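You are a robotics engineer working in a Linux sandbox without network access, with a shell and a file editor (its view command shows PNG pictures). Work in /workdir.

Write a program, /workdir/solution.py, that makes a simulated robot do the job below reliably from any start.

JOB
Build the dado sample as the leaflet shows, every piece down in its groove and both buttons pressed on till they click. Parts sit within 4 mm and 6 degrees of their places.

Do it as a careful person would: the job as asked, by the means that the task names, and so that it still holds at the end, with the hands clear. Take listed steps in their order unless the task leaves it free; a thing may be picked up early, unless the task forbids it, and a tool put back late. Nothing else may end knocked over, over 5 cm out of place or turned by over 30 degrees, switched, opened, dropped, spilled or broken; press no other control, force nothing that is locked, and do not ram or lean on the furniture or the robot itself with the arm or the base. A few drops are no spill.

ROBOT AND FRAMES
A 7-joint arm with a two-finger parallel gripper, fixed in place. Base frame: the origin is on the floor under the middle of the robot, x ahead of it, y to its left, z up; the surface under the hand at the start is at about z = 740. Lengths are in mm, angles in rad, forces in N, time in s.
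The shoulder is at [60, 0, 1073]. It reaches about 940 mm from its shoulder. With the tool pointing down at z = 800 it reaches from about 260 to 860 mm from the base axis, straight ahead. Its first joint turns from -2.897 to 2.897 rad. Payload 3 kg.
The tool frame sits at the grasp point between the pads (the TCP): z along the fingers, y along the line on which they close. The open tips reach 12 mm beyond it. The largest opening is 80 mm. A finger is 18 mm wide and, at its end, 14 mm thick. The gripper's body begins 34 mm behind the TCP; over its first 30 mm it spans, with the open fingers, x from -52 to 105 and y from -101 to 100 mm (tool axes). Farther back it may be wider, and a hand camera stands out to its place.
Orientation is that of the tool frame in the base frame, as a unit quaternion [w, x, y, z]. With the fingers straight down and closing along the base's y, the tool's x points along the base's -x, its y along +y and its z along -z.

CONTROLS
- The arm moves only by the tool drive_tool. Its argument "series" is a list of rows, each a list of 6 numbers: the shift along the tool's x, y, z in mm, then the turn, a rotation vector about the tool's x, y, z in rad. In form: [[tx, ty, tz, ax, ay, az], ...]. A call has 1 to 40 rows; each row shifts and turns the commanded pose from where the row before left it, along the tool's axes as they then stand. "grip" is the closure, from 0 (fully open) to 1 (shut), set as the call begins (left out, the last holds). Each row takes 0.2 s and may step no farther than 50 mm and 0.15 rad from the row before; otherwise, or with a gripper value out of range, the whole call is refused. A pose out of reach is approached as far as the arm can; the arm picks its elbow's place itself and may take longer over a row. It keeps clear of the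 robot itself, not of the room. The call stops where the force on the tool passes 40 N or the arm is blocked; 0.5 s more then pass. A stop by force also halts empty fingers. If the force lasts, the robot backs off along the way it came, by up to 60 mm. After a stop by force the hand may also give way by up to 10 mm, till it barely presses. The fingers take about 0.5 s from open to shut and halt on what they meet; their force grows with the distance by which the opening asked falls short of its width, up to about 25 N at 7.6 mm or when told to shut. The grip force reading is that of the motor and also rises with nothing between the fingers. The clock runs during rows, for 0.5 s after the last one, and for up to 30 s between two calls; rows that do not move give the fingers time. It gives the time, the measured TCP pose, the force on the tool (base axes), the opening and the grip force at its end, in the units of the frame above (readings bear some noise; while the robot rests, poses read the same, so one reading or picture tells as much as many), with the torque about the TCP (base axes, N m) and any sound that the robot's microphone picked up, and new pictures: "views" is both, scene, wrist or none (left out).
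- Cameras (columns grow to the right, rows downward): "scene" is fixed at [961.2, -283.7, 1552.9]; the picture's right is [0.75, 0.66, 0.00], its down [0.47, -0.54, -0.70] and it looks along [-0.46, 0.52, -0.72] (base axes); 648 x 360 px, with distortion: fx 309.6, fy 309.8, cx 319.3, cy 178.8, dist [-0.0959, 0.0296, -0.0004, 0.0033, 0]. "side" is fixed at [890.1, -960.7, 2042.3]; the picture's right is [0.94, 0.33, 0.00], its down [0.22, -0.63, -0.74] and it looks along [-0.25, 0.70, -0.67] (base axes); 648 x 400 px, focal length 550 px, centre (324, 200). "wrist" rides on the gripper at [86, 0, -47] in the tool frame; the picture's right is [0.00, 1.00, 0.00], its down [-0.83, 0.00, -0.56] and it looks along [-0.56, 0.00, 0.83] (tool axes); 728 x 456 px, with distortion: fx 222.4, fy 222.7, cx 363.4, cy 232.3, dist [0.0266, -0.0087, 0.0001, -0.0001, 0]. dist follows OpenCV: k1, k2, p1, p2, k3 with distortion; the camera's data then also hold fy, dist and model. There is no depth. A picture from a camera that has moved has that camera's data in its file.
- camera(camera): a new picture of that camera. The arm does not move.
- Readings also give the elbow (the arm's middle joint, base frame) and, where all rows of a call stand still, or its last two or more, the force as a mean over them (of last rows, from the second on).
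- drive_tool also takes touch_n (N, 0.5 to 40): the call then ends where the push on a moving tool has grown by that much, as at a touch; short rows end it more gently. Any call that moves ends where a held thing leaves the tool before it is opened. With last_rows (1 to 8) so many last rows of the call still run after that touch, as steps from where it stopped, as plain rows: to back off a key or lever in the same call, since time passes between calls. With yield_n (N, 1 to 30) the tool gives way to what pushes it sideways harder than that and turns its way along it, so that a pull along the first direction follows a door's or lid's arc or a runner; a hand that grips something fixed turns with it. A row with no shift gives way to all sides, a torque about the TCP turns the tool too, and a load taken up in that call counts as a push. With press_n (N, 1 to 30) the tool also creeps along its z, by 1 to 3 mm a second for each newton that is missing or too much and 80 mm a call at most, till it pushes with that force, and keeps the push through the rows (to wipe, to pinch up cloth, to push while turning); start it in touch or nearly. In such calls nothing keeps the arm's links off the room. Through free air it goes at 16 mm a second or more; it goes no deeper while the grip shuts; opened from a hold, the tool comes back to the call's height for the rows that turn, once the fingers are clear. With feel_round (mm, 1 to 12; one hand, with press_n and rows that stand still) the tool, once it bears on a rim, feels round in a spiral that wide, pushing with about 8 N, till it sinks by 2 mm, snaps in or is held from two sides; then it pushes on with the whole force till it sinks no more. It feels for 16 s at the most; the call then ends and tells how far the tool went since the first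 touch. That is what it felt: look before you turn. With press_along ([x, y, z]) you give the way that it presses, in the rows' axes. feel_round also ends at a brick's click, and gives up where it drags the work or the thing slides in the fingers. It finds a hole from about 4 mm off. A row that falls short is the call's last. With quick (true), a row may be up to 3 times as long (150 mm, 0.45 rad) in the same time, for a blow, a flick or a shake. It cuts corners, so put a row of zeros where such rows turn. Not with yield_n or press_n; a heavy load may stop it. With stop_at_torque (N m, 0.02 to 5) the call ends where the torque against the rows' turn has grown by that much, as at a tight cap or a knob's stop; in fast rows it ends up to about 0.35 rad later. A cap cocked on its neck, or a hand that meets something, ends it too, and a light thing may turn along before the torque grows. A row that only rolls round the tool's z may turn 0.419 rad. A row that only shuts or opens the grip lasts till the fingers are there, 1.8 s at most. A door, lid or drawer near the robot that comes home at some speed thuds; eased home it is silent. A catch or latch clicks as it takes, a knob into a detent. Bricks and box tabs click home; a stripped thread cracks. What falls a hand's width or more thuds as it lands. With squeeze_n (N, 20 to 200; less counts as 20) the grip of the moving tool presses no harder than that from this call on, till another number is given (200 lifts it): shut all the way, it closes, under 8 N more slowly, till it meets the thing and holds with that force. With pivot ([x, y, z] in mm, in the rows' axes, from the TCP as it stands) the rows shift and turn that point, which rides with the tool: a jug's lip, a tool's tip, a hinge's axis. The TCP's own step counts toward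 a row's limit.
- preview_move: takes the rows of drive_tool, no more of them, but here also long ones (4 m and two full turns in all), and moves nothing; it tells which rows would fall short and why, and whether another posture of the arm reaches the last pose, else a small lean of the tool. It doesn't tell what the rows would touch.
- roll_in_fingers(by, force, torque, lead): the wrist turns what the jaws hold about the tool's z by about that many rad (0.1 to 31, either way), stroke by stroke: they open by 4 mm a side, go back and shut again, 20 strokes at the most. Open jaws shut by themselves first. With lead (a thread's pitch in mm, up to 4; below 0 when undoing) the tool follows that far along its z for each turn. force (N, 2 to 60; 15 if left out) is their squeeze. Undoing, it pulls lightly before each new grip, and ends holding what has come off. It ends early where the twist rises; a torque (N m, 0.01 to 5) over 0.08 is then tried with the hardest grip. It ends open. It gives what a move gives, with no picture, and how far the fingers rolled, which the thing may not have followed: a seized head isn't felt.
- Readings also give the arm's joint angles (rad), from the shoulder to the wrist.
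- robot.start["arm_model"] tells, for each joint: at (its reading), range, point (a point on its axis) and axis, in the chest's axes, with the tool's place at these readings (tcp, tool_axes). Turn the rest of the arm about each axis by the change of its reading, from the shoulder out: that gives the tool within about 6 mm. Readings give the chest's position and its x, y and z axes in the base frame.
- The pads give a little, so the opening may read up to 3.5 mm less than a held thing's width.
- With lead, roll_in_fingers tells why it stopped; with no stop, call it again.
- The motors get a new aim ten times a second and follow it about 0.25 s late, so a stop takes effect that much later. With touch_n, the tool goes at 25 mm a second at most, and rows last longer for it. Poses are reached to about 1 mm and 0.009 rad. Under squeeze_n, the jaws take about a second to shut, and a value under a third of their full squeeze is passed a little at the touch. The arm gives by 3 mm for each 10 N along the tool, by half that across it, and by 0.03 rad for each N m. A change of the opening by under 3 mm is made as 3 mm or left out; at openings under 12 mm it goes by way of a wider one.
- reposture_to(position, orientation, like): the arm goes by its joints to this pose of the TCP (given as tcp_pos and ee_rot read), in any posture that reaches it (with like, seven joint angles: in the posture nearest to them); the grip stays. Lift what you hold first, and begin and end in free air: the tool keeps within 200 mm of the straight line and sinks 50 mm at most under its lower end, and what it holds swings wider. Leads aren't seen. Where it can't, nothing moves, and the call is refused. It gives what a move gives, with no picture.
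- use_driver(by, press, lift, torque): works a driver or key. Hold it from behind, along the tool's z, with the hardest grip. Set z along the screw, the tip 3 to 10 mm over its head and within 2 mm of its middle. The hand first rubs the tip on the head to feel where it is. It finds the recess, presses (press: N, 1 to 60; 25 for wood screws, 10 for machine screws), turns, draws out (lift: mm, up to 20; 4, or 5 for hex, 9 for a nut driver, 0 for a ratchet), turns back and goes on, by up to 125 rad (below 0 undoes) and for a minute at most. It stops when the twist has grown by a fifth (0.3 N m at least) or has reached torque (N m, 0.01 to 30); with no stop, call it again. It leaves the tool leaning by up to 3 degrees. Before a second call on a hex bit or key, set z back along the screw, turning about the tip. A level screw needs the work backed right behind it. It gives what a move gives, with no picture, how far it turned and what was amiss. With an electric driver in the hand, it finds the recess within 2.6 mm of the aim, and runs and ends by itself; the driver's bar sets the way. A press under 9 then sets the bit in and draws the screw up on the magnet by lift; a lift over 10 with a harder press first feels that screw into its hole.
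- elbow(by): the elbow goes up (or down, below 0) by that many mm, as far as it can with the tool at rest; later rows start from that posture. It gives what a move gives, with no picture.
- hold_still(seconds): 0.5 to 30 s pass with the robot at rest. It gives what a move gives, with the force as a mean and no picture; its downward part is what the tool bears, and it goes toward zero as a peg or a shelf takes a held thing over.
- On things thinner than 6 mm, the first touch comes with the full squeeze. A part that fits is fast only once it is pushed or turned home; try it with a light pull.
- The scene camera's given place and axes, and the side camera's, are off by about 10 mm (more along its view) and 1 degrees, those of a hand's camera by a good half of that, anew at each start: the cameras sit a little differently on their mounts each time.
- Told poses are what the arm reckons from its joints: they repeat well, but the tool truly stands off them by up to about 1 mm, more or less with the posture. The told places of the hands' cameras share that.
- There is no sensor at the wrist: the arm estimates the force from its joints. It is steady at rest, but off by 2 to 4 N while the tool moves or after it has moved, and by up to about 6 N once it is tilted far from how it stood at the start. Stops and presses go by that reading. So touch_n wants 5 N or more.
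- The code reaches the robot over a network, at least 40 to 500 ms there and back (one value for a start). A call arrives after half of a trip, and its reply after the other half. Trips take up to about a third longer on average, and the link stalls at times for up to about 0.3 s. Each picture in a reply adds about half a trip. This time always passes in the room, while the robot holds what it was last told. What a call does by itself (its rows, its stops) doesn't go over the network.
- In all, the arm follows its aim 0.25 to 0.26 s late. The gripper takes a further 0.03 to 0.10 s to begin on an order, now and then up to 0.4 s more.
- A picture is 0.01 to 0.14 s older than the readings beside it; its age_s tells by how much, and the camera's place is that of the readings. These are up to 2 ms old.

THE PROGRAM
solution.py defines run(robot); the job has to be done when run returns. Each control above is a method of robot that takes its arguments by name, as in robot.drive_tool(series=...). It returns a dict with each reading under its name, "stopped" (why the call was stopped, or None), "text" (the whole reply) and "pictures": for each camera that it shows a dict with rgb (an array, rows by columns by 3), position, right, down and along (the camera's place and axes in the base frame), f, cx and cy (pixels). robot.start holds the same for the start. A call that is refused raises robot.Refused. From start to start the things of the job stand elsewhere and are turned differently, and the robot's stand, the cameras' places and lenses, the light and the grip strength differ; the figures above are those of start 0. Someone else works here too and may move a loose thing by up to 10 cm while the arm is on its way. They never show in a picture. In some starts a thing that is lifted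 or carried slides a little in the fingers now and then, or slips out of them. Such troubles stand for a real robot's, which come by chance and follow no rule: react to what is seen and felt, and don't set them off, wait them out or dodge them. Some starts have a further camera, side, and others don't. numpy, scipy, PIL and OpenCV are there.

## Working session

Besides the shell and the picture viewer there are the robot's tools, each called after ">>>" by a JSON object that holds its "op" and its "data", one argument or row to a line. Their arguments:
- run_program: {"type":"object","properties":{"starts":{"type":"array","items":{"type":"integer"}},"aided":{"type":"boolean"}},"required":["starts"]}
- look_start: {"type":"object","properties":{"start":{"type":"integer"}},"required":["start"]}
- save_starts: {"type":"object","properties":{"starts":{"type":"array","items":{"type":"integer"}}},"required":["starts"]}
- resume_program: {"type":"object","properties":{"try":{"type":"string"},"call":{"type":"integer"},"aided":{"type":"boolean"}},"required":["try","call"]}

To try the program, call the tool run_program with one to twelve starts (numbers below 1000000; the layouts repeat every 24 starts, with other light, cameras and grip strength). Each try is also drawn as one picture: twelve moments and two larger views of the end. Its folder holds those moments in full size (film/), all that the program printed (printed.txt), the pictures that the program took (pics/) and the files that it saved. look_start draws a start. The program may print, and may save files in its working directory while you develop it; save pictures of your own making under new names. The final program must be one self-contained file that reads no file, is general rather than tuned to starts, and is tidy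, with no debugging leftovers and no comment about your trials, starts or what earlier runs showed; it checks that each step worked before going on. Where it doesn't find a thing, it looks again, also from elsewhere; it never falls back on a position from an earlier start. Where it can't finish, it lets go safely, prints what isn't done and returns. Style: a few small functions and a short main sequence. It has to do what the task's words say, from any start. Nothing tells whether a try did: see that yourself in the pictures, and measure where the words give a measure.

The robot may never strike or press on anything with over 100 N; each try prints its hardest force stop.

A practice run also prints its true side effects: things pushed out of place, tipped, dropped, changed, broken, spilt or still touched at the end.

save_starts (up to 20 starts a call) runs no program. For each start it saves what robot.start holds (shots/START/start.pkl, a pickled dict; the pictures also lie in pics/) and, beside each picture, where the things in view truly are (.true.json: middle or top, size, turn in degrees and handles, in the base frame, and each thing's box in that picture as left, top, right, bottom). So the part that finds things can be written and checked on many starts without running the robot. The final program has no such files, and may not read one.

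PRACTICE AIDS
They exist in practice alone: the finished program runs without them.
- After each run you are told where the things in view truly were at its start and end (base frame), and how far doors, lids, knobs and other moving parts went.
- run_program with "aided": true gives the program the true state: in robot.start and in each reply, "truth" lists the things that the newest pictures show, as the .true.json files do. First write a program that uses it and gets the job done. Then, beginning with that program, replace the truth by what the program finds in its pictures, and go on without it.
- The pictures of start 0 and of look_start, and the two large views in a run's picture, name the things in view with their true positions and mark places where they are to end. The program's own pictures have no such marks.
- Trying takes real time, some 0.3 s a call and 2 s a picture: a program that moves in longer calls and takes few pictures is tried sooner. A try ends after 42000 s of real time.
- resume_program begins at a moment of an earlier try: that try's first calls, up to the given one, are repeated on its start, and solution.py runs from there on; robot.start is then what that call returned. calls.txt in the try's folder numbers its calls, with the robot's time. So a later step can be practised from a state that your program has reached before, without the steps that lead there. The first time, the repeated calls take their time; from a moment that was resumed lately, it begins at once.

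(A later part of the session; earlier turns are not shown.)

>>> {"op": "run_program", "data": {
  "starts": [0,1,7,9,11,12,13,15,16,17,19,20]
}}

```text
start 0: the program ran to its end; ended at 1583 s after 1018 calls; force stops 0; side effects: none; picture: runs/030_start0/film.png
truly, at the start (base frame, mm): beadboard middle [251.0, 414.0, 813.0], turned -45.0 degrees; beadboard middle [294.0, 456.0, 813.0], turned -45.0 degrees; beadboard middle [336.0, 498.0, 813.0], turned -45.0 degrees; beadboard middle [378.0, 541.0, 813.0], turned -45.0 degrees; fluted post middle [381.0, 647.0, 841.0], turned 50.0 degrees; plinth block middle [209.0, 475.0, 783.0], turned 130.0 degrees; beadboard middle [626.0, 39.0, 813.0], turned -45.0 degrees; beadboard middle [668.0, 81.0, 813.0], turned -45.0 degrees; beadboard middle [711.0, 124.0, 813.0], turned -45.0 degrees; beadboard middle [753.0, 166.0, 813.0], turned -45.0 degrees; fluted post middle [792.0, 270.0, 829.0], turned 122.0 degrees; plinth block middle [845.0, 173.0, 783.0], turned 131.0 degrees; skirting board middle [515.0, 303.0, 776.0], turned -45.0 degrees; shoe moulding middle [484.0, 271.0, 761.0], turned -45.0 degrees; grooved top rail middle [450.0, 237.0, 766.0], turned -45.0 degrees; chair rail middle [408.0, 196.0, 761.0], turned -45.0 degrees
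truly, at the end (base frame, mm): beadboard middle [541.0, 406.0, 831.0], turned -45.0 degrees; beadboard middle [516.0, 432.0, 831.0], turned -45.0 degrees; beadboard middle [643.0, 305.0, 831.0], turned -46.0 degrees; beadboard middle [491.0, 457.0, 831.0], turned -45.0 degrees; fluted post middle [470.0, 478.0, 849.0], turned -45.0 degrees; plinth block middle [451.0, 459.0, 803.0], turned -45.0 degrees; beadboard middle [618.0, 330.0, 831.0], turned -45.0 degrees; beadboard middle [592.0, 356.0, 831.0], turned -45.0 degrees; beadboard middle [669.0, 279.0, 831.0], turned -45.0 degrees; beadboard middle [567.0, 381.0, 831.0], turned -45.0 degrees; fluted post middle [690.0, 257.0, 849.0], turned 135.0 degrees; plinth block middle [671.0, 239.0, 803.0], turned -45.0 degrees; skirting board middle [569.0, 356.0, 796.0], turned -45.0 degrees; shoe moulding middle [557.0, 344.0, 786.0], turned -45.0 degrees; grooved top rail middle [579.0, 368.0, 896.0], turned -45.0 degrees; chair rail middle [577.0, 364.0, 919.0], turned -45.0 degrees
The sample is built and both buttons have clicked.

start 1: the program ran to its end; ended at 1757 s after 1070 calls; force stops 0; side effects: none; picture: runs/030_start1/film.png
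truly, at the start (base frame, mm): beadboard middle [216.0, 449.0, 813.0], turned -45.0 degrees; beadboard middle [258.0, 491.0, 813.0], turned -45.0 degrees; beadboard middle [301.0, 534.0, 813.0], turned -45.0 degrees; beadboard middle [343.0, 576.0, 813.0], turned -45.0 degrees; fluted post middle [106.0, 544.0, 841.0], turned 35.0 degrees; plinth block middle [264.0, 421.0, 783.0], turned -151.0 degrees; beadboard middle [590.0, 74.0, 813.0], turned -45.0 degrees; beadboard middle [633.0, 117.0, 813.0], turned -45.0 degrees; beadboard middle [675.0, 159.0, 813.0], turned -45.0 degrees; beadboard middle [718.0, 202.0, 813.0], turned -45.0 degrees; fluted post middle [592.0, -12.0, 841.0], turned -70.0 degrees; plinth block middle [659.0, 59.0, 783.0], turned -9.0 degrees; skirting board middle [479.0, 338.0, 776.0], turned -45.0 degrees; shoe moulding middle [448.0, 307.0, 761.0], turned -45.0 degrees; grooved top rail middle [414.0, 273.0, 766.0], turned -45.0 degrees; chair rail middle [216.0, 312.0, 749.0], turned 136.0 degrees
truly, at the end (base frame, mm): beadboard middle [506.0, 442.0, 831.0], turned -45.0 degrees; beadboard middle [480.0, 467.0, 831.0], turned -45.0 degrees; beadboard middle [634.0, 315.0, 831.0], turned -45.0 degrees; beadboard middle [455.0, 492.0, 831.0], turned -45.0 degrees; fluted post middle [434.0, 513.0, 849.0], turned -45.0 degrees; plinth block middle [415.0, 494.0, 803.0], turned 135.0 degrees; beadboard middle [556.0, 391.0, 831.0], turned -45.0 degrees; beadboard middle [531.0, 417.0, 831.0], turned -45.0 degrees; beadboard middle [608.0, 340.0, 831.0], turned -44.0 degrees; beadboard middle [582.0, 366.0, 831.0], turned -45.0 degrees; fluted post middle [655.0, 293.0, 849.0], turned 135.0 degrees; plinth block middle [635.0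, 274.0, 803.0], turned -45.0 degrees; skirting board middle [534.0, 391.0, 796.0], turned -45.0 degrees; shoe moulding middle [522.0, 379.0, 786.0], turned -45.0 degrees; grooved top rail middle [544.0, 404.0, 896.0], turned 135.0 degrees; chair rail middle [541.0, 399.0, 919.0], turned -45.0 degrees
Trying again: the beadboard doesn't come up
The sample is built and both buttons have clicked.

start 7: the program ran to its end; ended at 1876 s after 1266 calls; force stops 1, the hardest at 40 N; side effects: none; picture: runs/030_start7/film.png
truly, at the start (base frame, mm): beadboard middle [145.0, 590.0, 813.0], turned -45.0 degrees; beadboard middle [187.0, 633.0, 813.0], turned -45.0 degrees; beadboard middle [230.0, 675.0, 813.0], turned -45.0 degrees; beadboard middle [272.0, 718.0, 813.0], turned -45.0 degrees; fluted post middle [98.0, 571.0, 841.0], turned 99.0 degrees; plinth block middle [41.0, 711.0, 783.0], turned -23.0 degrees; beadboard middle [520.0, 216.0, 813.0], turned -45.0 degrees; beadboard middle [562.0, 258.0, 813.0], turned -45.0 degrees; beadboard middle [605.0, 301.0, 813.0], turned -45.0 degrees; beadboard middle [647.0, 343.0, 813.0], turned -45.0 degrees; fluted post middle [648.0, 410.0, 841.0], turned -54.0 degrees; plinth block middle [481.0, 134.0, 771.0], turned -61.0 degrees; skirting board middle [409.0, 479.0, 776.0], turned -45.0 degrees; shoe moulding middle [378.0, 448.0, 761.0], turned -45.0 degrees; grooved top rail middle [366.0, 399.0, 766.0], turned 134.0 degrees; chair rail middle [302.0, 373.0, 761.0], turned -45.0 degrees
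truly, at the end (base frame, mm): beadboard middle [434.0, 584.0, 831.0], turned -45.0 degrees; beadboard middle [409.0, 609.0, 831.0], turned -45.0 degrees; beadboard middle [537.0, 482.0, 831.0], turned -46.0 degrees; beadboard middle [384.0, 634.0, 831.0], turned -45.0 degrees; fluted post middle [363.0, 655.0, 849.0], turned 135.0 degrees; plinth block middle [344.0, 636.0, 803.0], turned -45.0 degrees; beadboard middle [510.0, 508.0, 831.0], turned -45.0 degrees; beadboard middle [485.0, 534.0, 831.0], turned -45.0 degrees; beadboard middle [563.0, 455.0, 831.0], turned -45.0 degrees; beadboard middle [460.0, 559.0, 831.0], turned -45.0 degrees; fluted post middle [584.0, 435.0, 849.0], turned -45.0 degrees; plinth block middle [565.0, 416.0, 803.0], turned -45.0 degrees; skirting board middle [463.0, 533.0, 796.0], turned -45.0 degrees; shoe moulding middle [451.0, 521.0, 786.0], turned -45.0 degrees; grooved top rail middle [473.0, 545.0, 896.0], turned 135.0 degrees; chair rail middle [471.0, 542.0, 919.0], turned -45.0 degrees
Trying again: the beadboard doesn't go in
Trying again: the beadboard doesn't come up
Trying again: the beadboard doesn't come up
The sample is built and both buttons have clicked.

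start 9: the program ran to its end; ended at 1437 s after 969 calls; force stops 0; side effects: none; picture: runs/030_start9/film.png
truly, at the start (base frame, mm): beadboard middle [449.0, -286.0, 813.0], turned -135.0 degrees; beadboard middle [492.0, -329.0, 813.0], turned -135.0 degrees; beadboard middle [534.0, -371.0, 813.0], turned -135.0 degrees; beadboard middle [576.0, -413.0, 813.0], turned -135.0 degrees; fluted post middle [706.0, -274.0, 829.0], turned 65.0 degrees; plinth block middle [685.0, -216.0, 755.0], turned -140.0 degrees; beadboard middle [75.0, -661.0, 813.0], turned -135.0 degrees; beadboard middle [117.0, -704.0, 813.0], turned -135.0 degrees; beadboard middle [159.0, -746.0, 813.0], turned -135.0 degrees; beadboard middle [202.0, -788.0, 813.0], turned -135.0 degrees; fluted post middle [55.0, -543.0, 829.0], turned -45.0 degrees; plinth block middle [373.0, -799.0, 755.0], turned -22.0 degrees; skirting board middle [338.0, -550.0, 776.0], turned -135.0 degrees; shoe moulding middle [307.0, -519.0, 761.0], turned -135.0 degrees; grooved top rail middle [273.0, -485.0, 766.0], turned -135.0 degrees; chair rail middle [231.0, -443.0, 761.0], turned -135.0 degrees
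truly, at the end (base frame, mm): beadboard middle [441.0, -577.0, 831.0], turned -135.0 degrees; beadboard middle [467.0, -552.0, 831.0], turned -135.0 degrees; beadboard middle [314.0, -705.0, 831.0], turned -135.0 degrees; beadboard middle [493.0, -526.0, 831.0], turned -136.0 degrees; fluted post middle [514.0, -505.0, 849.0], turned 45.0 degrees; plinth block middle [274.0, -706.0, 803.0], turned -135.0 degrees; beadboard middle [366.0, -653.0, 831.0], turned -135.0 degrees; beadboard middle [391.0, -627.0, 831.0], turned -135.0 degrees; beadboard middle [340.0, -679.0, 831.0], turned -135.0 degrees; beadboard middle [416.0, -602.0, 831.0], turned -135.0 degrees; fluted post middle [293.0, -726.0, 849.0], turned 45.0 degrees; plinth block middle [494.0, -486.0, 803.0], turned -135.0 degrees; skirting board middle [391.0, -604.0, 796.0], turned -135.0 degrees; shoe moulding middle [379.0, -592.0, 786.0], turned -135.0 degrees; grooved top rail middle [404.0, -615.0, 896.0], turned -135.0 degrees; chair rail middle [400.0, -612.0, 919.0], turned -135.0 degrees
The sample is built and both buttons have clicked.

start 11: the program ran to its end; ended at 2597 s after 1752 calls; force stops 0; side effects: none; picture: runs/030_start11/film.png
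truly, at the start (base frame, mm): beadboard middle [286.0, 378.0, 813.0], turned -45.0 degrees; beadboard middle [329.0, 421.0, 813.0], turned -45.0 degrees; beadboard middle [371.0, 463.0, 813.0], turned -45.0 degrees; beadboard middle [414.0, 505.0, 813.0], turned -45.0 degrees; fluted post middle [103.0, 581.0, 758.0], turned -43.0 degrees; plinth block middle [163.0, 422.0, 783.0], turned -139.0 degrees; beadboard middle [661.0, 3.0, 813.0], turned -45.0 degrees; beadboard middle [704.0, 46.0, 813.0], turned -45.0 degrees; beadboard middle [746.0, 88.0, 813.0], turned -45.0 degrees; beadboard middle [788.0, 131.0, 813.0], turned -45.0 degrees; fluted post middle [963.0, 51.0, 829.0], turned 7.0 degrees; plinth block middle [760.0, 324.0, 771.0], turned 81.0 degrees; skirting board middle [550.0, 267.0, 776.0], turned -45.0 degrees; shoe moulding middle [519.0, 236.0, 761.0], turned -45.0 degrees; grooved top rail middle [485.0, 202.0, 766.0], turned -45.0 degrees; chair rail middle [391.0, 186.0, 761.0], turned 131.0 degrees
truly, at the end (base frame, mm): beadboard middle [551.0, 397.0, 831.0], turned -45.0 degrees; beadboard middle [679.0, 269.0, 831.0], turned -46.0 degrees; beadboard middle [704.0, 243.0, 831.0], turned -45.0 degrees; beadboard middle [526.0, 422.0, 831.0], turned -45.0 degrees; fluted post middle [505.0, 443.0, 849.0], turned 135.0 degrees; plinth block middle [706.0, 203.0, 803.0], turned 135.0 degrees; beadboard middle [601.0, 346.0, 831.0], turned -45.0 degrees; beadboard middle [576.0, 371.0, 831.0], turned -45.0 degrees; beadboard middle [652.0, 296.0, 831.0], turned -45.0 degrees; beadboard middle [626.0, 321.0, 831.0], turned -45.0 degrees; fluted post middle [726.0, 222.0, 849.0], turned 135.0 degrees; plinth block middle [486.0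, 423.0, 803.0], turned 135.0 degrees; skirting board middle [604.0, 320.0, 796.0], turned -45.0 degrees; shoe moulding middle [591.0, 310.0, 786.0], turned -45.0 degrees; grooved top rail middle [616.0, 331.0, 896.0], turned -45.0 degrees; chair rail middle [612.0, 328.0, 919.0], turned -45.0 degrees
Trying again: the held thing left the tool; the commanded pose is now the measured one
Trying again: the fingers don't get round the shoe moulding
Trying again: the skirting board doesn't come up
Trying again: the beadboard doesn't go in
The sample is built and both buttons have clicked.

start 12: the program ran to its end; ended at 1412 s after 1024 calls; force stops 0; side effects: none; picture: runs/030_start12/film.png
truly, at the start (base frame, mm): beadboard middle [357.0, 378.0, 813.0], turned -45.0 degrees; beadboard middle [400.0, 421.0, 813.0], turned -45.0 degrees; beadboard middle [442.0, 463.0, 813.0], turned -45.0 degrees; beadboard middle [484.0, 505.0, 813.0], turned -45.0 degrees; fluted post middle [199.0, 606.0, 755.0], turned 62.0 degrees; plinth block middle [415.0, 559.0, 783.0], turned 127.0 degrees; beadboard middle [732.0, 3.0, 813.0], turned -45.0 degrees; beadboard middle [774.0, 46.0, 813.0], turned -45.0 degrees; beadboard middle [817.0, 88.0, 813.0], turned -45.0 degrees; beadboard middle [859.0, 131.0, 813.0], turned -45.0 degrees; fluted post middle [899.0, 72.0, 841.0], turned -35.0 degrees; plinth block middle [753.0, 107.0, 783.0], turned -26.0 degrees; skirting board middle [621.0, 267.0, 776.0], turned -45.0 degrees; shoe moulding middle [590.0, 236.0, 761.0], turned -45.0 degrees; grooved top rail middle [556.0, 202.0, 766.0], turned -45.0 degrees; chair rail middle [514.0, 160.0, 761.0], turned -45.0 degrees
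truly, at the end (base frame, mm): beadboard middle [357.0, 378.0, 813.0], turned -45.0 degrees; beadboard middle [400.0, 421.0, 813.0], turned -45.0 degrees; beadboard middle [127.0, 535.0, 801.0], turned -165.0 degrees; beadboard middle [575.0, 223.0, 758.0], turned 45.0 degrees; fluted post middle [576.0, 443.0, 849.0], turned -45.0 degrees; plinth block middle [557.0, 423.0, 803.0], turned 135.0 degrees; beadboard middle [732.0, 3.0, 813.0], turned -45.0 degrees; beadboard middle [774.0, 46.0, 813.0], turned -45.0 degrees; beadboard middle [319.0, 536.0, 813.0], turned 12.0 degrees; beadboard middle [859.0, 131.0, 813.0], turned -45.0 degrees; fluted post middle [796.0, 222.0, 849.0], turned -45.0 degrees; plinth block middle [777.0, 203.0, 803.0], turned -45.0 degrees; skirting board middle [675.0, 320.0, 796.0], turned -45.0 degrees; shoe moulding middle [663.0, 308.0, 786.0], turned -45.0 degrees; grooved top rail middle [552.0, 198.0, 766.0], turned -44.0 degrees; chair rail middle [514.0, 160.0, 761.0], turned -45.0 degrees
Trying again: the plinth block doesn't come up
Trying again: the beadboard doesn't go in
Trying again: stopped in row 3: the held thing left the tool; the commanded pose is now the measured one
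Trying again: the fingers don't get round the beadboard
Trying again: the fingers don't get round the beadboard
Trying again: the beadboard doesn't get down to its rest
Trying again: the fingers don't get round the beadboard
Giving up, as the beadboard can't be fitted. Not fitted: beadboard, beadboard, beadboard, beadboard, beadboard, beadboard, beadboard, beadboard, top rail, chair rail, button, button

start 13: the program ran to its end; ended at 2511 s after 1574 calls; force stops 0; side effects: none; picture: runs/030_start13/film.png
truly, at the start (base frame, mm): beadboard middle [286.0, 378.0, 813.0], turned -45.0 degrees; beadboard middle [329.0, 421.0, 813.0], turned -45.0 degrees; beadboard middle [371.0, 463.0, 813.0], turned -45.0 degrees; beadboard middle [414.0, 505.0, 813.0], turned -45.0 degrees; fluted post middle [194.0, 502.0, 841.0], turned 178.0 degrees; plinth block middle [296.0, 324.0, 783.0], turned -145.0 degrees; beadboard middle [661.0, 3.0, 813.0], turned -45.0 degrees; beadboard middle [704.0, 46.0, 813.0], turned -45.0 degrees; beadboard middle [746.0, 88.0, 813.0], turned -45.0 degrees; beadboard middle [788.0, 131.0, 813.0], turned -45.0 degrees; fluted post middle [892.0, 145.0, 841.0], turned 89.0 degrees; plinth block middle [944.0, 26.0, 771.0], turned -79.0 degrees; skirting board middle [550.0, 267.0, 776.0], turned -45.0 degrees; shoe moulding middle [519.0, 236.0, 761.0], turned -45.0 degrees; grooved top rail middle [485.0, 202.0, 766.0], turned -45.0 degrees; chair rail middle [427.0, 128.0, 755.0], turned -45.0 degrees
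truly, at the end (base frame, mm): beadboard middle [653.0, 295.0, 831.0], turned -45.0 degrees; beadboard middle [552.0, 396.0, 831.0], turned -45.0 degrees; beadboard middle [678.0, 269.0, 831.0], turned -46.0 degrees; beadboard middle [526.0, 422.0, 831.0], turned -46.0 degrees; fluted post middle [505.0, 442.0, 849.0], turned 135.0 degrees; plinth block middle [486.0, 423.0, 803.0], turned 135.0 degrees; beadboard middle [628.0, 320.0, 831.0], turned -45.0 degrees; beadboard middle [704.0, 243.0, 831.0], turned -45.0 degrees; beadboard middle [577.0, 371.0, 831.0], turned -45.0 degrees; beadboard middle [602.0, 346.0, 831.0], turned -45.0 degrees; fluted post middle [726.0, 222.0, 849.0], turned -44.0 degrees; plinth block middle [706.0, 203.0, 803.0], turned -45.0 degrees; skirting board middle [604.0, 320.0, 796.0], turned -45.0 degrees; shoe moulding middle [593.0, 308.0, 786.0], turned -45.0 degrees; grooved top rail middle [615.0, 333.0, 896.0], turned 135.0 degrees; chair rail middle [612.0, 328.0, 919.0], turned -45.0 degrees
Trying again: a button isn't to be found
Trying again: a button isn't to be found
The sample is built and both buttons have clicked.

start 15: the program ran to its end; ended at 1552 s after 1012 calls; force stops 0; side effects: none; picture: runs/030_start15/film.png
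truly, at the start (base frame, mm): beadboard middle [286.0, 520.0, 813.0], turned -45.0 degrees; beadboard middle [329.0, 562.0, 813.0], turned -45.0 degrees; beadboard middle [371.0, 604.0, 813.0], turned -45.0 degrees; beadboard middle [414.0, 647.0, 813.0], turned -45.0 degrees; fluted post middle [213.0, 701.0, 829.0], turned -108.0 degrees; plinth block middle [497.0, 660.0, 783.0], turned 170.0 degrees; beadboard middle [661.0, 145.0, 813.0], turned -45.0 degrees; beadboard middle [704.0, 187.0, 813.0], turned -45.0 degrees; beadboard middle [746.0, 230.0, 813.0], turned -45.0 degrees; beadboard middle [788.0, 272.0, 813.0], turned -45.0 degrees; fluted post middle [891.0, 100.0, 829.0], turned 33.0 degrees; plinth block middle [941.0, 163.0, 771.0], turned -4.0 degrees; skirting board middle [550.0, 409.0, 776.0], turned -45.0 degrees; shoe moulding middle [519.0, 377.0, 761.0], turned -45.0 degrees; grooved top rail middle [485.0, 344.0, 766.0], turned -45.0 degrees; chair rail middle [443.0, 302.0, 761.0], turned -45.0 degrees
truly, at the end (base frame, mm): beadboard middle [576.0, 513.0, 831.0], turned -45.0 degrees; beadboard middle [551.0, 538.0, 831.0], turned -45.0 degrees; beadboard middle [652.0, 437.0, 831.0], turned -46.0 degrees; beadboard middle [526.0, 563.0, 831.0], turned -45.0 degrees; fluted post middle [505.0, 584.0, 849.0], turned 135.0 degrees; plinth block middle [486.0, 565.0, 803.0], turned 135.0 degrees; beadboard middle [626.0, 462.0, 831.0], turned -45.0 degrees; beadboard middle [606.0, 400.0, 792.0], turned -43.0 degrees; beadboard middle [678.0, 411.0, 831.0], turned -45.0 degrees; beadboard middle [601.0, 488.0, 831.0], turned -45.0 degrees; fluted post middle [725.0, 364.0, 849.0], turned -45.0 degrees; plinth block middle [706.0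, 344.0, 803.0], turned -45.0 degrees; skirting board middle [605.0, 463.0, 796.0], turned -45.0 degrees; shoe moulding middle [593.0, 450.0, 786.0], turned -45.0 degrees; grooved top rail middle [485.0, 344.0, 766.0], turned -45.0 degrees; chair rail middle [443.0, 302.0, 761.0], turned -45.0 degrees
Trying again: stopped in row 8: the held thing left the tool; the commanded pose is now the measured one
Trying again: the held thing left the tool; the commanded pose is now the measured one
Trying again: there is no way to take the beadboard
Trying again: there is no way to take the beadboard
Trying again: there is no way to take the beadboard
Trying again: there is no way to take the beadboard
Trying again: there is no way to take the beadboard
Trying again: there is no way to take the beadboard
Giving up, as the beadboard can't be fitted. Not fitted: beadboard, top rail, chair rail, button, button

start 16: the program ran to its end; ended at 2696 s after 1627 calls; force stops 0; side effects: none; picture: runs/030_start16/film.png
truly, at the start (base frame, mm): beadboard middle [216.0, 449.0, 813.0], turned -45.0 degrees; beadboard middle [258.0, 491.0, 813.0], turned -45.0 degrees; beadboard middle [301.0, 534.0, 813.0], turned -45.0 degrees; beadboard middle [343.0, 576.0, 813.0], turned -45.0 degrees; fluted post middle [307.0, 716.0, 841.0], turned 53.0 degrees; plinth block middle [141.0, 490.0, 783.0], turned 90.0 degrees; beadboard middle [590.0, 74.0, 813.0], turned -45.0 degrees; beadboard middle [633.0, 117.0, 813.0], turned -45.0 degrees; beadboard middle [675.0, 159.0, 813.0], turned -45.0 degrees; beadboard middle [718.0, 202.0, 813.0], turned -45.0 degrees; fluted post middle [873.0, 323.0, 758.0], turned -41.0 degrees; plinth block middle [764.0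, 121.0, 783.0], turned -91.0 degrees; skirting board middle [479.0, 338.0, 776.0], turned -45.0 degrees; shoe moulding middle [448.0, 307.0, 761.0], turned -45.0 degrees; grooved top rail middle [414.0, 273.0, 766.0], turned -45.0 degrees; chair rail middle [373.0, 231.0, 761.0], turned -45.0 degrees
truly, at the end (base frame, mm): beadboard middle [505.0, 443.0, 831.0], turned -45.0 degrees; beadboard middle [480.0, 468.0, 831.0], turned -45.0 degrees; beadboard middle [608.0, 340.0, 831.0], turned -45.0 degrees; beadboard middle [455.0, 493.0, 831.0], turned -45.0 degrees; fluted post middle [434.0, 514.0, 849.0], turned -45.0 degrees; plinth block middle [415.0, 494.0, 803.0], turned -44.0 degrees; beadboard middle [581.0, 367.0, 831.0], turned -44.0 degrees; beadboard middle [556.0, 392.0, 831.0], turned -45.0 degrees; beadboard middle [634.0, 314.0, 831.0], turned -45.0 degrees; beadboard middle [530.0, 417.0, 831.0], turned -45.0 degrees; fluted post middle [655.0, 293.0, 849.0], turned 135.0 degrees; plinth block middle [636.0, 274.0, 803.0], turned -45.0 degrees; skirting board middle [533.0, 392.0, 796.0], turned -45.0 degrees; shoe moulding middle [522.0, 379.0, 786.0], turned -45.0 degrees; grooved top rail middle [545.0, 404.0, 896.0], turned 135.0 degrees; chair rail middle [542.0, 400.0, 919.0], turned -45.0 degrees
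Trying again: the post doesn't come up
Trying again: stopped in row 9: the held thing left the tool; the commanded pose is now the measured one
Trying again: the beadboard doesn't come up
Trying again: stopped in row 9: the held thing left the tool; the commanded pose is now the measured one
Trying again: the beadboard doesn't come up
Trying again: the beadboard doesn't go in
The sample is built and both buttons have clicked.

start 17: the program ran to its end; ended at 439 s after 129 calls; force stops 0; side effects: none; picture: runs/030_start17/film.png
truly, at the start (base frame, mm): beadboard middle [570.0, 115.0, 813.0], turned -90.0 degrees; beadboard middle [630.0, 115.0, 813.0], turned -90.0 degrees; beadboard middle [690.0, 115.0, 813.0], turned -90.0 degrees; beadboard middle [750.0, 115.0, 813.0], turned -90.0 degrees; fluted post middle [642.0, 248.0, 841.0], turned 37.0 degrees; plinth block middle [787.0, 265.0, 783.0], turned -103.0 degrees; beadboard middle [570.0, -415.0, 813.0], turned -90.0 degrees; beadboard middle [630.0, -415.0, 813.0], turned -90.0 degrees; beadboard middle [690.0, -415.0, 813.0], turned -90.0 degrees; beadboard middle [750.0, -415.0, 813.0], turned -90.0 degrees; fluted post middle [563.0, -702.0, 758.0], turned 18.0 degrees; plinth block middle [523.0, -526.0, 783.0], turned 139.0 degrees; skirting board middle [678.0, -150.0, 776.0], turned -90.0 degrees; shoe moulding middle [634.0, -150.0, 761.0], turned -90.0 degrees; grooved top rail middle [586.0, -150.0, 766.0], turned -90.0 degrees; chair rail middle [527.0, -150.0, 761.0], turned -90.0 degrees
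truly, at the end (base frame, mm): beadboard middle [570.0, 115.0, 813.0], turned -90.0 degrees; beadboard middle [630.0, 115.0, 813.0], turned -90.0 degrees; beadboard middle [690.0, 115.0, 813.0], turned -90.0 degrees; beadboard middle [750.0, 115.0, 813.0], turned -90.0 degrees; fluted post middle [642.0, 248.0, 841.0], turned 37.0 degrees; plinth block middle [787.0, 265.0, 783.0], turned -103.0 degrees; beadboard middle [570.0, -415.0, 813.0], turned -90.0 degrees; beadboard middle [630.0, -415.0, 813.0], turned -90.0 degrees; beadboard middle [690.0, -415.0, 813.0], turned -90.0 degrees; beadboard middle [750.0, -415.0, 813.0], turned -90.0 degrees; fluted post middle [563.0, -702.0, 758.0], turned 18.0 degrees; plinth block middle [523.0, -526.0, 783.0], turned 139.0 degrees; skirting board middle [678.0, -150.0, 776.0], turned -90.0 degrees; shoe moulding middle [634.0, -150.0, 761.0], turned -90.0 degrees; grooved top rail middle [586.0, -150.0, 766.0], turned -90.0 degrees; chair rail middle [527.0, -150.0, 761.0], turned -90.0 degrees
Trying again: there is no way to take the button
Trying again: there is no way to take the button
Trying again: there is no way to take the button
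Trying again: there is no way for the arm
Trying again: there is no way to look at the shoe moulding
Trying again: there is no way to look at the shoe moulding
Trying again: there is no way to look at the shoe moulding
Trying again: there is no way to look at the shoe moulding
Trying again: there is no way to look at the shoe moulding
Giving up, as the shoe moulding can't be fitted. Not fitted: shoe moulding, skirting board, post, post, plinth block, plinth block, beadboard, beadboard, beadboard, beadboard, beadboard, beadboard, beadboard, beadboard, top rail, chair rail, button, button

start 19: the program ran to its end; ended at 1978 s after 1307 calls; force stops 0; side effects: none; picture: runs/030_start19/film.png
truly, at the start (base frame, mm): beadboard middle [251.0, 484.0, 813.0], turned -45.0 degrees; beadboard middle [293.0, 527.0, 813.0], turned -45.0 degrees; beadboard middle [336.0, 569.0, 813.0], turned -45.0 degrees; beadboard middle [378.0, 612.0, 813.0], turned -45.0 degrees; fluted post middle [166.0, 607.0, 841.0], turned 75.0 degrees; plinth block middle [138.0, 525.0, 783.0], turned -21.0 degrees; beadboard middle [626.0, 110.0, 813.0], turned -45.0 degrees; beadboard middle [668.0, 152.0, 813.0], turned -45.0 degrees; beadboard middle [711.0, 194.0, 813.0], turned -45.0 degrees; beadboard middle [753.0, 237.0, 813.0], turned -45.0 degrees; fluted post middle [636.0, 202.0, 841.0], turned -107.0 degrees; plinth block middle [773.0, 368.0, 771.0], turned 59.0 degrees; skirting board middle [515.0, 373.0, 776.0], turned -45.0 degrees; shoe moulding middle [484.0, 342.0, 761.0], turned -45.0 degrees; grooved top rail middle [450.0, 308.0, 766.0], turned -45.0 degrees; chair rail middle [503.0, 133.0, 760.0], turned -38.0 degrees
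truly, at the end (base frame, mm): beadboard middle [542.0, 476.0, 831.0], turned -45.0 degrees; beadboard middle [517.0, 501.0, 831.0], turned -45.0 degrees; beadboard middle [670.0, 349.0, 831.0], turned -45.0 degrees; beadboard middle [491.0, 527.0, 831.0], turned -45.0 degrees; fluted post middle [470.0, 548.0, 849.0], turned -45.0 degrees; plinth block middle [671.0, 309.0, 803.0], turned -45.0 degrees; beadboard middle [618.0, 400.0, 831.0], turned -45.0 degrees; beadboard middle [593.0, 426.0, 831.0], turned -45.0 degrees; beadboard middle [643.0, 375.0, 831.0], turned -45.0 degrees; beadboard middle [567.0, 451.0, 831.0], turned -45.0 degrees; fluted post middle [691.0, 328.0, 849.0], turned 135.0 degrees; plinth block middle [451.0, 529.0, 803.0], turned 135.0 degrees; skirting board middle [569.0, 426.0, 796.0], turned -45.0 degrees; shoe moulding middle [557.0, 414.0, 786.0], turned -45.0 degrees; grooved top rail middle [581.0, 438.0, 896.0], turned -45.0 degrees; chair rail middle [577.0, 434.0, 919.0], turned -45.0 degrees
Trying again: the beadboard doesn't go in
The sample is built and both buttons have clicked.

start 20: the program ran to its end; ended at 1575 s after 1093 calls; force stops 0; side effects: none; picture: runs/030_start20/film.png
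truly, at the start (base frame, mm): beadboard middle [145.0, 520.0, 813.0], turned -45.0 degrees; beadboard middle [187.0, 562.0, 813.0], turned -45.0 degrees; beadboard middle [230.0, 605.0, 813.0], turned -45.0 degrees; beadboard middle [272.0, 647.0, 813.0], turned -45.0 degrees; fluted post middle [52.0, 581.0, 841.0], turned -45.0 degrees; plinth block middle [199.0, 456.0, 783.0], turned -26.0 degrees; beadboard middle [520.0, 145.0, 813.0], turned -45.0 degrees; beadboard middle [562.0, 187.0, 813.0], turned -45.0 degrees; beadboard middle [605.0, 230.0, 813.0], turned -45.0 degrees; beadboard middle [647.0, 272.0, 813.0], turned -45.0 degrees; fluted post middle [647.0, 455.0, 829.0], turned 98.0 degrees; plinth block middle [553.0, 64.0, 783.0], turned -4.0 degrees; skirting board middle [409.0, 409.0, 776.0], turned -45.0 degrees; shoe moulding middle [378.0, 378.0, 761.0], turned -45.0 degrees; grooved top rail middle [344.0, 344.0, 766.0], turned -45.0 degrees; chair rail middle [319.0, 266.0, 761.0], turned 131.0 degrees
truly, at the end (base frame, mm): beadboard middle [435.0, 513.0, 831.0], turned -45.0 degrees; beadboard middle [409.0, 538.0, 831.0], turned -45.0 degrees; beadboard middle [562.0, 385.0, 831.0], turned -45.0 degrees; beadboard middle [384.0, 563.0, 831.0], turned -45.0 degrees; fluted post middle [584.0, 364.0, 849.0], turned 135.0 degrees; plinth block middle [345.0, 565.0, 803.0], turned 135.0 degrees; beadboard middle [510.0, 437.0, 831.0], turned -45.0 degrees; beadboard middle [485.0, 463.0, 831.0], turned -45.0 degrees; beadboard middle [536.0, 412.0, 831.0], turned -46.0 degrees; beadboard middle [460.0, 488.0, 831.0], turned -45.0 degrees; fluted post middle [364.0, 584.0, 849.0], turned 135.0 degrees; plinth block middle [565.0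, 345.0, 803.0], turned -45.0 degrees; skirting board middle [462.0, 462.0, 796.0], turned -45.0 degrees; shoe moulding middle [451.0, 450.0, 786.0], turned -45.0 degrees; grooved top rail middle [473.0, 475.0, 896.0], turned -45.0 degrees; chair rail middle [471.0, 471.0, 919.0], turned -45.0 degrees
Trying again: a part has left the fingers
Trying again: the plinth block has slid too far in the fingers
Trying again: the beadboard doesn't come up
Trying again: the beadboard doesn't come up
The sample is built and both buttons have clicked.
```

```bash
cd /workdir; cut -c1-210 runs/030_start17/log.txt | head -48
```

```text
  52   56    kit  7 0.37 [-0.6 5.0 -10.7|4 6 7] [-0.9 0.1 0.1|0 1 1]
  58   56    stock leafl 2.3 @(-295,174,120) tilt 60 yaw 3
  61   56    stock skirt 2.9 @(-0,-92,24) tilt 0 yaw 0
  64   56    stock chair 3.2 @(-0,-243,9) tilt 0 yaw -0
 167   56    stock top r 2.0 @(-0,-184,14) tilt 0 yaw 180
 178   56    stock shoe  2.2 @(-0,-135,9) tilt 0 yaw 0
 218   56    stock post 3.2 @(552,-207,6) tilt 90 yaw -5
 243   56    stock post 2.4 @(-398,-128,89) tilt 0 yaw -53
 265   56    stock plint 2.7 @(-415,17,31) tilt 0 yaw 167
 283   56    stock plint 2.6 @(376,-247,31) tilt 0 yaw -131
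 297   56    stock butto 2.4 @(-331,62,10) tilt 2 yaw 147
 358   56    stock butto 2.1 @(126,96,-1) tilt 90 yaw -5
 358   56 #6 survey 
 400  107 #9 locate butto 2.7 @(128,97,-3) tilt 180 yaw -63 moved 3.0
 402  107    plan butto []
Trying again: there is no way to take the button
 425  116    plan butto lean 20/20 gap 1.9/8.8 at [ 0. -1. -6.] w22 @(-508,-220,-3) tilt 180 yaw 90
 431  122 #10 hover butto 0.43 0.00 [0.0 -0.1 0.0|0 0 1]
 462  147 #13 locate butto 2.9 @(165,128,-3) tilt 0 yaw 22 moved 49.0
 486  170 #16 locate butto 2.9 @(166,128,-3) tilt 0 yaw 20 moved 0.4
 487  170    plan butto []
Trying again: there is no way to take the button
 496  177    plan butto []
Trying again: there is no way to take the button
 502  182    plan shoe  lean 0/-0 gap 1.2/1.5 at [52.  0. 18.] w14 @(-0,-33,35) tilt 0 yaw -0
Trying again: there is no way for the arm
Trying again: there is no way to look at the shoe moulding
Trying again: there is no way to look at the shoe moulding
Trying again: there is no way to look at the shoe moulding
Trying again: there is no way to look at the shoe moulding
Trying again: there is no way to look at the shoe moulding
Giving up, as the shoe moulding can't be fitted. Not fitted: shoe moulding, skirting board, post, post, plinth block, plinth block, beadboard, beadboard, beadboard, beadboard, beadboard, beadboard, beadboard, b
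```

```bash
cd /workdir; for s in 1 7 11 12 16 20; do echo == $s; grep -B3 -A3 "come up" runs/030_start$s/log.txt | grep -v "base" | cut -c1-170; done
```

```text
== 1
1684 1044 #76 hover beadb 0.65 0.65 [0.6 0.1 -0.0|0 -1 -23]
1688 1050    down beadb [-0.3 -0.5 0.7|0 -1 -1] None 33.0
1690 1052    grip beadb [-0.4 -0.4 0.7|0 -1 -1] 12.1 41.1
Trying again: the beadboard doesn't come up
1721 1074 #79 locate beadb 2.4 @(265,-200,61) tilt 0 yaw 0 moved 1.0
== 7
2697 1294 #108 hover beadb 0.50 0.50 [1.0 1.2 -0.4|-6 1 -8]
2701 1302    down beadb [-0.0 -0.2 0.2|-1 -0 7] None 32.4
2703 1303    grip beadb [-0.0 -0.2 0.1|-1 -0 7] 11.9 42.8
Trying again: the beadboard doesn't come up
2724 1326 #111 locate beadb 3.0 @(410,-197,61) tilt 0 yaw 89 moved 1.9
--
2840 1451 #125 hover beadb 0.39 0.20 [-0.0 0.0 -0.0|-0 0 3]
2843 1456    down beadb [-0.1 0.3 0.1|4 -6 2] None 32.1
2845 1457    grip beadb [-0.1 0.3 -0.1|4 -6 2] 11.9 42.9
Trying again: the beadboard doesn't come up
2862 1478 #128 locate beadb 2.9 @(-413,-203,61) tilt 0 yaw -92 moved 2.1
== 11
 830  523 #42 hover skirt 0.47 0.47 [-0.1 0.4 0.7|-0 1 -0]
 834  528    down skirt [-0.4 0.5 0.3|3 -5 -2] None 32.0
 836  530    grip skirt [-0.4 0.5 0.3|3 -5 -2] 11.5 30.9
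Trying again: the skirting board doesn't come up
 859  550 #45 locate skirt 3.6 @(-501,-29,12) tilt 0 yaw -120 moved 1.9
== 12
1185  573 #49 hover plint 0.34 0.32 [0.0 0.0 0.0|-0 0 -9]
1189  578    down plint [0.2 -0.4 -0.7|2 -3 -2] None 51.1
1192  580    grip plint [0.1 -0.4 -0.8|2 -3 -2] 30.3 25.6
Trying again: the plinth block doesn't come up
1219  606 #52 locate plint 2.4 @(-1,-159,31) tilt 0 yaw 62 moved 5.6
== 16
 542  208 #17 hover post 0.65 0.61 [0.1 0.1 -0.1|-0 0 3]
 547  216    down post [0.1 -0.6 -0.0|-1 1 -0] None 56.6
 551  218    grip post [0.2 -0.9 -0.3|6 5 -0] 35.8 42.0
Trying again: the post doesn't come up
 581  242 #20 locate post 2.7 @(-389,53,90) tilt 1 yaw 96 moved 0.8
--
1233  775 #61 hover beadb 0.58 0.58 [0.3 0.5 -0.1|-1 -0 -1]
1237  781    down beadb [-0.4 -0.0 -0.1|3 -2 -2] None 60.2
1241  783    grip beadb [-0.4 -0.1 -0.1|3 -2 -2] 40.6 41.9
Trying again: the beadboard doesn't come up
1276  810 #64 locate beadb 2.0 @(265,-79,61) tilt 0 yaw 0 moved 0.2
--
1972 1361 #106 hover beadb 0.54 0.54 [-0.1 -0.1 0.0|-1 -0 15]
1977 1367    down beadb [-0.2 0.2 0.5|-0 0 -3] None 33.0
1979 1368    grip beadb [-0.3 0.3 0.4|-0 0 -3] 12.2 42.4
Trying again: the beadboard doesn't come up
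2007 1396 #109 locate beadb 2.2 @(-266,-200,61) tilt 0 yaw 1 moved 1.4
== 20
1346  718 #60 hover beadb 0.38 0.38 [1.5 0.4 -0.4|-0 -2 -1]
1349  723    down beadb [-0.1 0.4 -0.7|2 5 -3] None 32.5
1352  724    grip beadb [-0.1 0.4 -0.6|4 4 -3] 11.9 27.8
Trying again: the beadboard doesn't come up
1380  743 #63 locate beadb 2.0 @(-265,-19,60) tilt 0 yaw 1 moved 2.2
--
2018 1162 #100 hover beadb 0.33 0.33 [-0.5 0.3 -1.0|1 2 7]
2023 1169    down beadb [-0.1 0.4 0.4|-2 6 6] None 31.9
2026 1170    grip beadb [-0.1 0.4 0.3|-2 6 6] 11.9 28.4
Trying again: the beadboard doesn't come up
2053 1189 #103 locate beadb 2.9 @(-413,-180,61) tilt 0 yaw -91 moved 0.8
```

```bash
cd /workdir; for s in 1 7 11 12 16 20; do echo == $s; grep -A2 "left the tool\|the held thing" runs/030_start$s/calls.log | grep -v keys | cut -c1-230 | head -14; done; sed -n 1,200p runs/030_start17/calls.log | tail -22 | cut -c1-200
```

```text
== 1
622 1053.3 drive 3 [ -0.  -0. -30.] {} q 0.17 0.23 -0.03 2.28 0.01 0.64 0.94 at [589.3, 74.3, 896.7] F [-2.1, -1.7, -0.2] w 0.0 stopped in row 3: the held thing left the tool; the commanded pose is 
624 1054.8 drive 1 [-0.  0.  0.] {'grip': 0.75} q 0.17 0.23 -0.03 2.28 0.01 0.64 0.94 at [589.3, 74.3, 896.6] F [-2.0, -1.6, -0.3] w 20.0 
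625 1056.4 drive 4 [ -0.1  -0.1 -60. ] {} q 0.17 0.11 -0.03 2.25 0.01 0.78 0.94 at [588.9, 74.2, 956.9] F [-0.5, -2.3, -1.5] w 20.0 
== 7
858 1304.5 drive 3 [ -0.   0. -30.] {} q 0.23 0.33 -0.03 2.12 0.02 0.69 -0.58 at [625.0, 115.5, 896.7] F [2.2, -0.5, 1.0] w 0.0 stopped in row 3: the held thing left the tool; the commanded pose is 
860 1305.8 drive 1 [0. 0. 0.] {'grip': 0.75} q 0.23 0.33 -0.03 2.12 0.02 0.69 -0.58 at [625.1, 115.5, 896.7] F [2.3, -0.4, 0.9] w 20.0 
861 1307.2 drive 4 [ -0.    0.1 -60. ] {} q 0.23 0.22 -0.03 2.09 0.01 0.83 -0.58 at [624.7, 115.7, 956.8] F [2.0, -0.5, -0.7] w 20.0 
--
973 1458.6 drive 3 [  5.   -0.1 -29.6] {} q 1.59 0.70 -0.02 1.47 0.15 1.09 0.73 at [40.1, 693.1, 897.8] F [1.0, -0.1, -0.1] w 0.0 stopped in row 3: the held thing left the tool; the commanded pose is 
975 1459.9 drive 1 [0. 0. 0.] {'grip': 0.75} q 1.59 0.70 -0.02 1.47 0.15 1.09 0.73 at [40.1, 693.1, 897.8] F [1.0, -0.1, 0.0] w 20.0 
976 1461.3 drive 4 [ 10.   -0.2 -59.2] {} q 1.58 0.63 -0.01 1.43 0.13 1.20 0.75 at [39.6, 692.7, 957.8] F [-0.5, -0.3, 0.3] w 20.0 
== 11
152 258.7 repos 1 [0 0 0] {} q -0.12 0.39 0.04 1.69 -0.02 1.06 -1.38 at [718.8, -55.4, 1012.3] F [-0.9, 0.1, 0.4] w 0.0 the held thing left the tool; the commanded pose is now the measured o
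154 260.0 drive 1 [ 0. -0.  0.] {'grip': 0.75} q -0.12 0.39 0.04 1.69 -0.02 1.06 -1.38 at [718.8, -55.2, 1012.3] F [-0.9, 0.1, 0.4] w 20.0 
--
333 530.8 drive 3 [ -0.1  -0.1 -30. ] {} q 1.35 0.71 0.03 1.75 -0.04 0.69 1.14 at [189.4, 651.0, 808.0] F [-0.6, 0.2, 0.8] w 0.0 stopped in row 3: the held thing left the tool; the commanded pose is 
335 532.1 drive 1 [0. 0. 0.] {'grip': 0.75} q 1.35 0.71 0.03 1.75 -0.04 0.69 1.14 at [189.3, 651.0, 807.9] F [-0.5, 0.1, 0.8] w 20.0 
336 533.5 drive 4 [ -0.3  -0.2 -60. ] {} q 1.35 0.60 0.04 1.76 -0.04 0.79 1.14 at [189.6, 651.1, 867.9] F [-0.7, 0.1, 0.1] w 20.0 
== 12
380 581.1 drive 3 [-17.3  -0.1 -24.5] {} q 0.15 0.45 0.12 2.14 0.86 0.78 -2.29 at [570.9, 214.3, 837.1] F [-0.3, -0.5, -0.6] w 0.0 stopped in row 3: the held thing left the tool; the commanded pose is 
382 582.3 drive 1 [ 0.  0. -0.] {'grip': 0.75} q 0.15 0.45 0.12 2.14 0.86 0.78 -2.29 at [570.7, 214.3, 836.9] F [-0.5, -0.4, -0.4] w 20.0 
383 583.7 drive 4 [-34.4  -0.2 -49.1] {} q 0.15 0.32 0.12 2.16 0.80 0.86 -2.20 at [570.4, 214.1, 896.8] F [0.2, -1.4, -2.4] w 20.0 
--
720 1000.2 drive 8 [  -0.8   -0.6 -180. ] {} q 0.42 0.17 -0.02 2.14 -0.00 0.83 0.66 at [577.3, 218.8, 965.1] F [0.4, -0.4, -0.3] w 0.0 stopped in row 3: the held thing left the tool; the commanded pose is 
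722 1001.3 drive 1 [ 0.  0. -0.] {'grip': 0.75} q 0.42 0.17 -0.02 2.14 -0.00 0.83 0.66 at [577.4, 218.8, 965.3] F [0.5, -0.5, -0.3] w 20.0 
723 1002.7 drive 4 [ -0.3  -0.2 -60. ] {} q 0.41 0.09 -0.01 2.09 -0.01 0.97 0.66 at [576.8, 218.9, 1024.9] F [-0.2, -1.5, -1.9] w 20.0 
== 16
117 218.9 drive 3 [  0.1  -0.2 -30. ] {} q 1.31 0.82 -0.11 1.20 0.09 1.12 1.84 at [306.7, 715.0, 928.9] F [0.7, 0.3, -0.1] w 0.0 stopped in row 3: the held thing left the tool; the commanded pose is 
119 220.6 drive 1 [-0.  0.  0.] {'grip': 0.75} q 1.31 0.82 -0.11 1.20 0.09 1.12 1.84 at [306.7, 714.9, 929.0] F [0.6, 0.2, -0.1] w 19.8 
120 222.2 drive 4 [  0.3  -0.3 -60. ] {} q 1.31 0.77 -0.11 1.14 0.09 1.24 1.85 at [306.5, 714.8, 989.0] F [1.2, 0.6, 1.1] w 19.8 
--
214 374.1 drive 12 [ 51.4   0.3 274.8] {} q 1.62 0.44 -0.03 2.17 -0.28 0.42 1.06 at [53.0, 583.1, 835.1] F [0.2, 0.4, 1.8] w 0.0 stopped in row 9: the held thing left the tool; the commanded pose is 
216 376.6 drive 1 [-0.  0.  0.] {'grip': 0.75} q 1.62 0.44 -0.03 2.18 -0.29 0.41 1.07 at [52.1, 583.0, 834.9] F [1.0, -0.3, 1.7] w 19.8 
217 378.2 drive 4 [-10.5  -0.1 -59.1] {} q 1.60 0.31 0.00 2.19 -0.25 0.54 1.03 at [51.8, 582.4, 895.9] F [1.6, -0.1, -0.5] w 19.8 
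--
455 784.5 drive 3 [ -0.1  -0.1 -30. ] {} q 0.27 0.48 -0.01 1.88 0.00 0.78 -0.54 at [676.3, 160.0, 896.3] F [-1.1, 0.6, 0.4] w 1.0 stopped in row 3: the held thing left the tool; the commanded pose is 
457 786.2 drive 1 [-0. -0. -0.] {'grip': 0.75} q 0.27 0.48 -0.01 1.88 0.00 0.78 -0.54 at [676.3, 160.0, 896.2] F [-1.1, 0.6, 0.3] w 19.8 
458 787.9 drive 4 [ -0.1  -0.2 -60. ] {} q 0.26 0.38 -0.01 1.85 0.00 0.90 -0.53 at [676.0, 160.1, 956.0] F [1.9, 1.0, -0.1] w 19.8 
--
513 877.6 drive 9 [  0.1   1.5 200.5] {} q 1.34 0.43 0.04 1.97 -0.03 0.74 -0.44 at [176.3, 605.5, 891.2] F [0.4, 0.8, -0.1] w 0.0 stopped in row 9: the held thing left the tool; the commanded pose is 
515 880.0 drive 1 [ 0. -0.  0.] {'grip': 0.75} q 1.34 0.43 0.04 1.97 -0.03 0.74 -0.44 at [174.9, 606.1, 891.3] F [1.0, 1.0, 0.8] w 19.8 
== 20
485 724.8 drive 3 [  5.3  -0.1 -29.5] {} q 1.28 0.56 -0.07 1.75 0.29 0.77 1.80 at [278.1, 642.1, 896.6] F [3.0, 2.4, -0.1] w 0.0 stopped in row 3: the held thing left the tool; the commanded pose is 
487 725.9 drive 1 [ 0.  0. -0.] {'grip': 0.75} q 1.28 0.56 -0.07 1.75 0.29 0.77 1.80 at [278.2, 642.1, 896.5] F [2.9, 2.3, -0.1] w 20.0 
488 727.3 drive 4 [ 10.7  -0.2 -59. ] {} q 1.28 0.47 -0.08 1.73 0.26 0.88 1.84 at [278.4, 642.1, 956.6] F [1.6, 0.7, 0.7] w 20.0 
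--
791 1171.5 drive 3 [  5.4   0.  -29.5] {} q 1.49 0.55 0.06 1.74 0.11 0.99 0.70 at [57.5, 639.3, 896.7] F [0.5, -0.1, -2.5] w 0.0 stopped in row 3: the held thing left the tool; the commanded pose is 
793 1172.6 drive 1 [ 0. -0. -0.] {'grip': 0.75} q 1.49 0.55 0.06 1.74 0.11 0.99 0.70 at [57.4, 639.3, 896.7] F [0.6, -0.1, -2.5] w 20.0 
794 1174.0 drive 4 [ 10.8   0.  -59. ] {} q 1.48 0.46 0.07 1.71 0.10 1.11 0.72 at [57.4, 639.3, 956.6] F [0.5, 1.4, -0.7] w 20.0 
109 180.8 drive 1 [0. 0. 0.] {'grip': 0.0} q -0.48 0.94 0.04 0.75 0.04 1.38 -0.75 at [777.5, -347.9, 1029.1] F [-0.9, 1.8, 0.2] w 80.0 
110 181.8 drive 4 [ -6.1   0.2 -59.7] {} q -0.48 1.02 0.04 0.51 0.03 1.54 -0.74 at [776.4, -347.1, 1065.3] F [-0.1, 1.3, 0.4] w 80.0 
   keys {'out of reach, approached as far as the arm can': 'row 2 (row 2: the arm is stretched; short by 11.0 mm and 0.0 rad)'}
111 183.4 drive 1 [0. 0. 0.] {'grip': 0.0} q -0.48 1.02 0.04 0.51 0.03 1.54 -0.74 at [776.3, -347.1, 1065.2] F [0.6, 1.1, 0.7] w 80.0 
112 184.1 drive 4 [ -6.1   0.2 -59.7] {} q -0.48 1.04 0.05 0.45 0.03 1.58 -0.74 at [774.3, -346.7, 1073.1] F [-0.1, 1.3, -0.6] w 80.0 
113 204.3 drive 1 [0. 0. 0.] {'grip': 0.0} q -0.48 1.04 0.05 0.45 0.03 1.58 -0.74 at [774.3, -346.6, 1073.1] F [-0.1, 1.3, -0.5] w 80.0 
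114 235.1 drive 1 [-0.  0.  0.] {'grip': 0.0} q -0.48 1.04 0.05 0.45 0.03 1.58 -0.74 at [774.3, -346.6, 1073.0] F [-0.1, 1.3, -0.5] w 80.0 
115 236.0 drive 4 [ -6.1   0.2 -59.7] {} q -0.48 1.04 0.05 0.43 0.03 1.59 -0.74 at [772.6, -345.0, 1079.7] F [-0.3, 0.6, -0.2] w 80.0 
116 253.9 drive 1 [-0.  0.  0.] {'grip': 0.0} q -0.48 1.04 0.05 0.43 0.03 1.59 -0.74 at [772.5, -345.0, 1079.9] F [-0.3, 0.6, -0.1] w 80.0 
117 284.7 drive 1 [-0.  0.  0.] {'grip': 0.0} q -0.48 1.04 0.05 0.43 0.03 1.59 -0.74 at [772.5, -345.0, 1079.9] F [-0.4, 0.7, -0.1] w 80.0 
118 285.6 drive 4 [ -6.2   0.2 -59.7] {} q -0.48 1.00 0.05 0.49 0.03 1.58 -0.74 at [770.3, -344.3, 1087.6] F [-0.2, 0.2, -0.2] w 80.0 
119 303.9 drive 1 [0. 0. 0.] {'grip': 0.0} q -0.48 1.00 0.05 0.48 0.03 1.58 -0.74 at [770.3, -344.3, 1087.5] F [-0.3, 0.2, -0.3] w 80.0 
120 334.7 drive 1 [0. 0. 0.] {'grip': 0.0} q -0.48 1.00 0.05 0.48 0.03 1.58 -0.74 at [770.3, -344.3, 1087.5] F [-0.3, 0.2, -0.2] w 80.0 
121 335.5 drive 4 [ -6.1   0.3 -59.7] {} q -0.48 1.02 0.05 0.44 0.03 1.61 -0.74 at [768.0, -343.7, 1094.7] F [0.0, 0.1, 0.8] w 80.0 
122 355.8 drive 1 [0. 0. 0.] {'grip': 0.0} q -0.48 1.02 0.05 0.44 0.03 1.61 -0.74 at [768.0, -343.6, 1094.9] F [0.1, 0.1, 0.9] w 80.0 
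123 386.6 drive 1 [0. 0. 0.] {'grip': 0.0} q -0.48 1.02 0.05 0.44 0.03 1.61 -0.74 at [768.0, -343.6, 1094.9] F [0.0, 0.1, 0.9] w 80.0 
124 387.6 drive 4 [ -6.1   0.2 -59.7] {} q -0.48 1.04 0.05 0.39 0.02 1.64 -0.73 at [766.3, -342.3, 1101.5] F [-0.3, 0.4, -0.1] w 80.0 
125 405.9 drive 1 [-0.  0.  0.] {'grip': 0.0} q -0.48 1.03 0.05 0.39 0.02 1.64 -0.73 at [766.2, -342.2, 1102.0] F [-0.6, 0.5, 0.3] w 80.0 
126 436.7 drive 1 [-0.  0.  0.] {'grip': 0.0} q -0.48 1.03 0.05 0.39 0.02 1.64 -0.73 at [766.2, -342.2, 1102.0] F [-0.5, 0.4, 0.2] w 80.0 
127 437.5 drive 4 [ -6.2   0.1 -59.7] {} q -0.49 0.99 0.06 0.46 0.02 1.62 -0.73 at [764.3, -341.6, 1108.6] F [-1.5, 0.6, 0.3] w 80.0 
128 438.3 drive 4 [ -8.3   0.2 -79.6] {} q -0.49 0.98 0.06 0.46 0.02 1.62 -0.73 at [763.4, -340.6, 1112.8] F [-0.3, 1.1, -0.1] w 80.0 
129 439.0 drive 1 [ 0.  0. -0.] {'grip': 0.0} q -0.49 0.98 0.06 0.46 0.02 1.62 -0.73 at [763.4, -340.7, 1113.1] F [-0.2, 1.0, -0.1] w 80.0 
```

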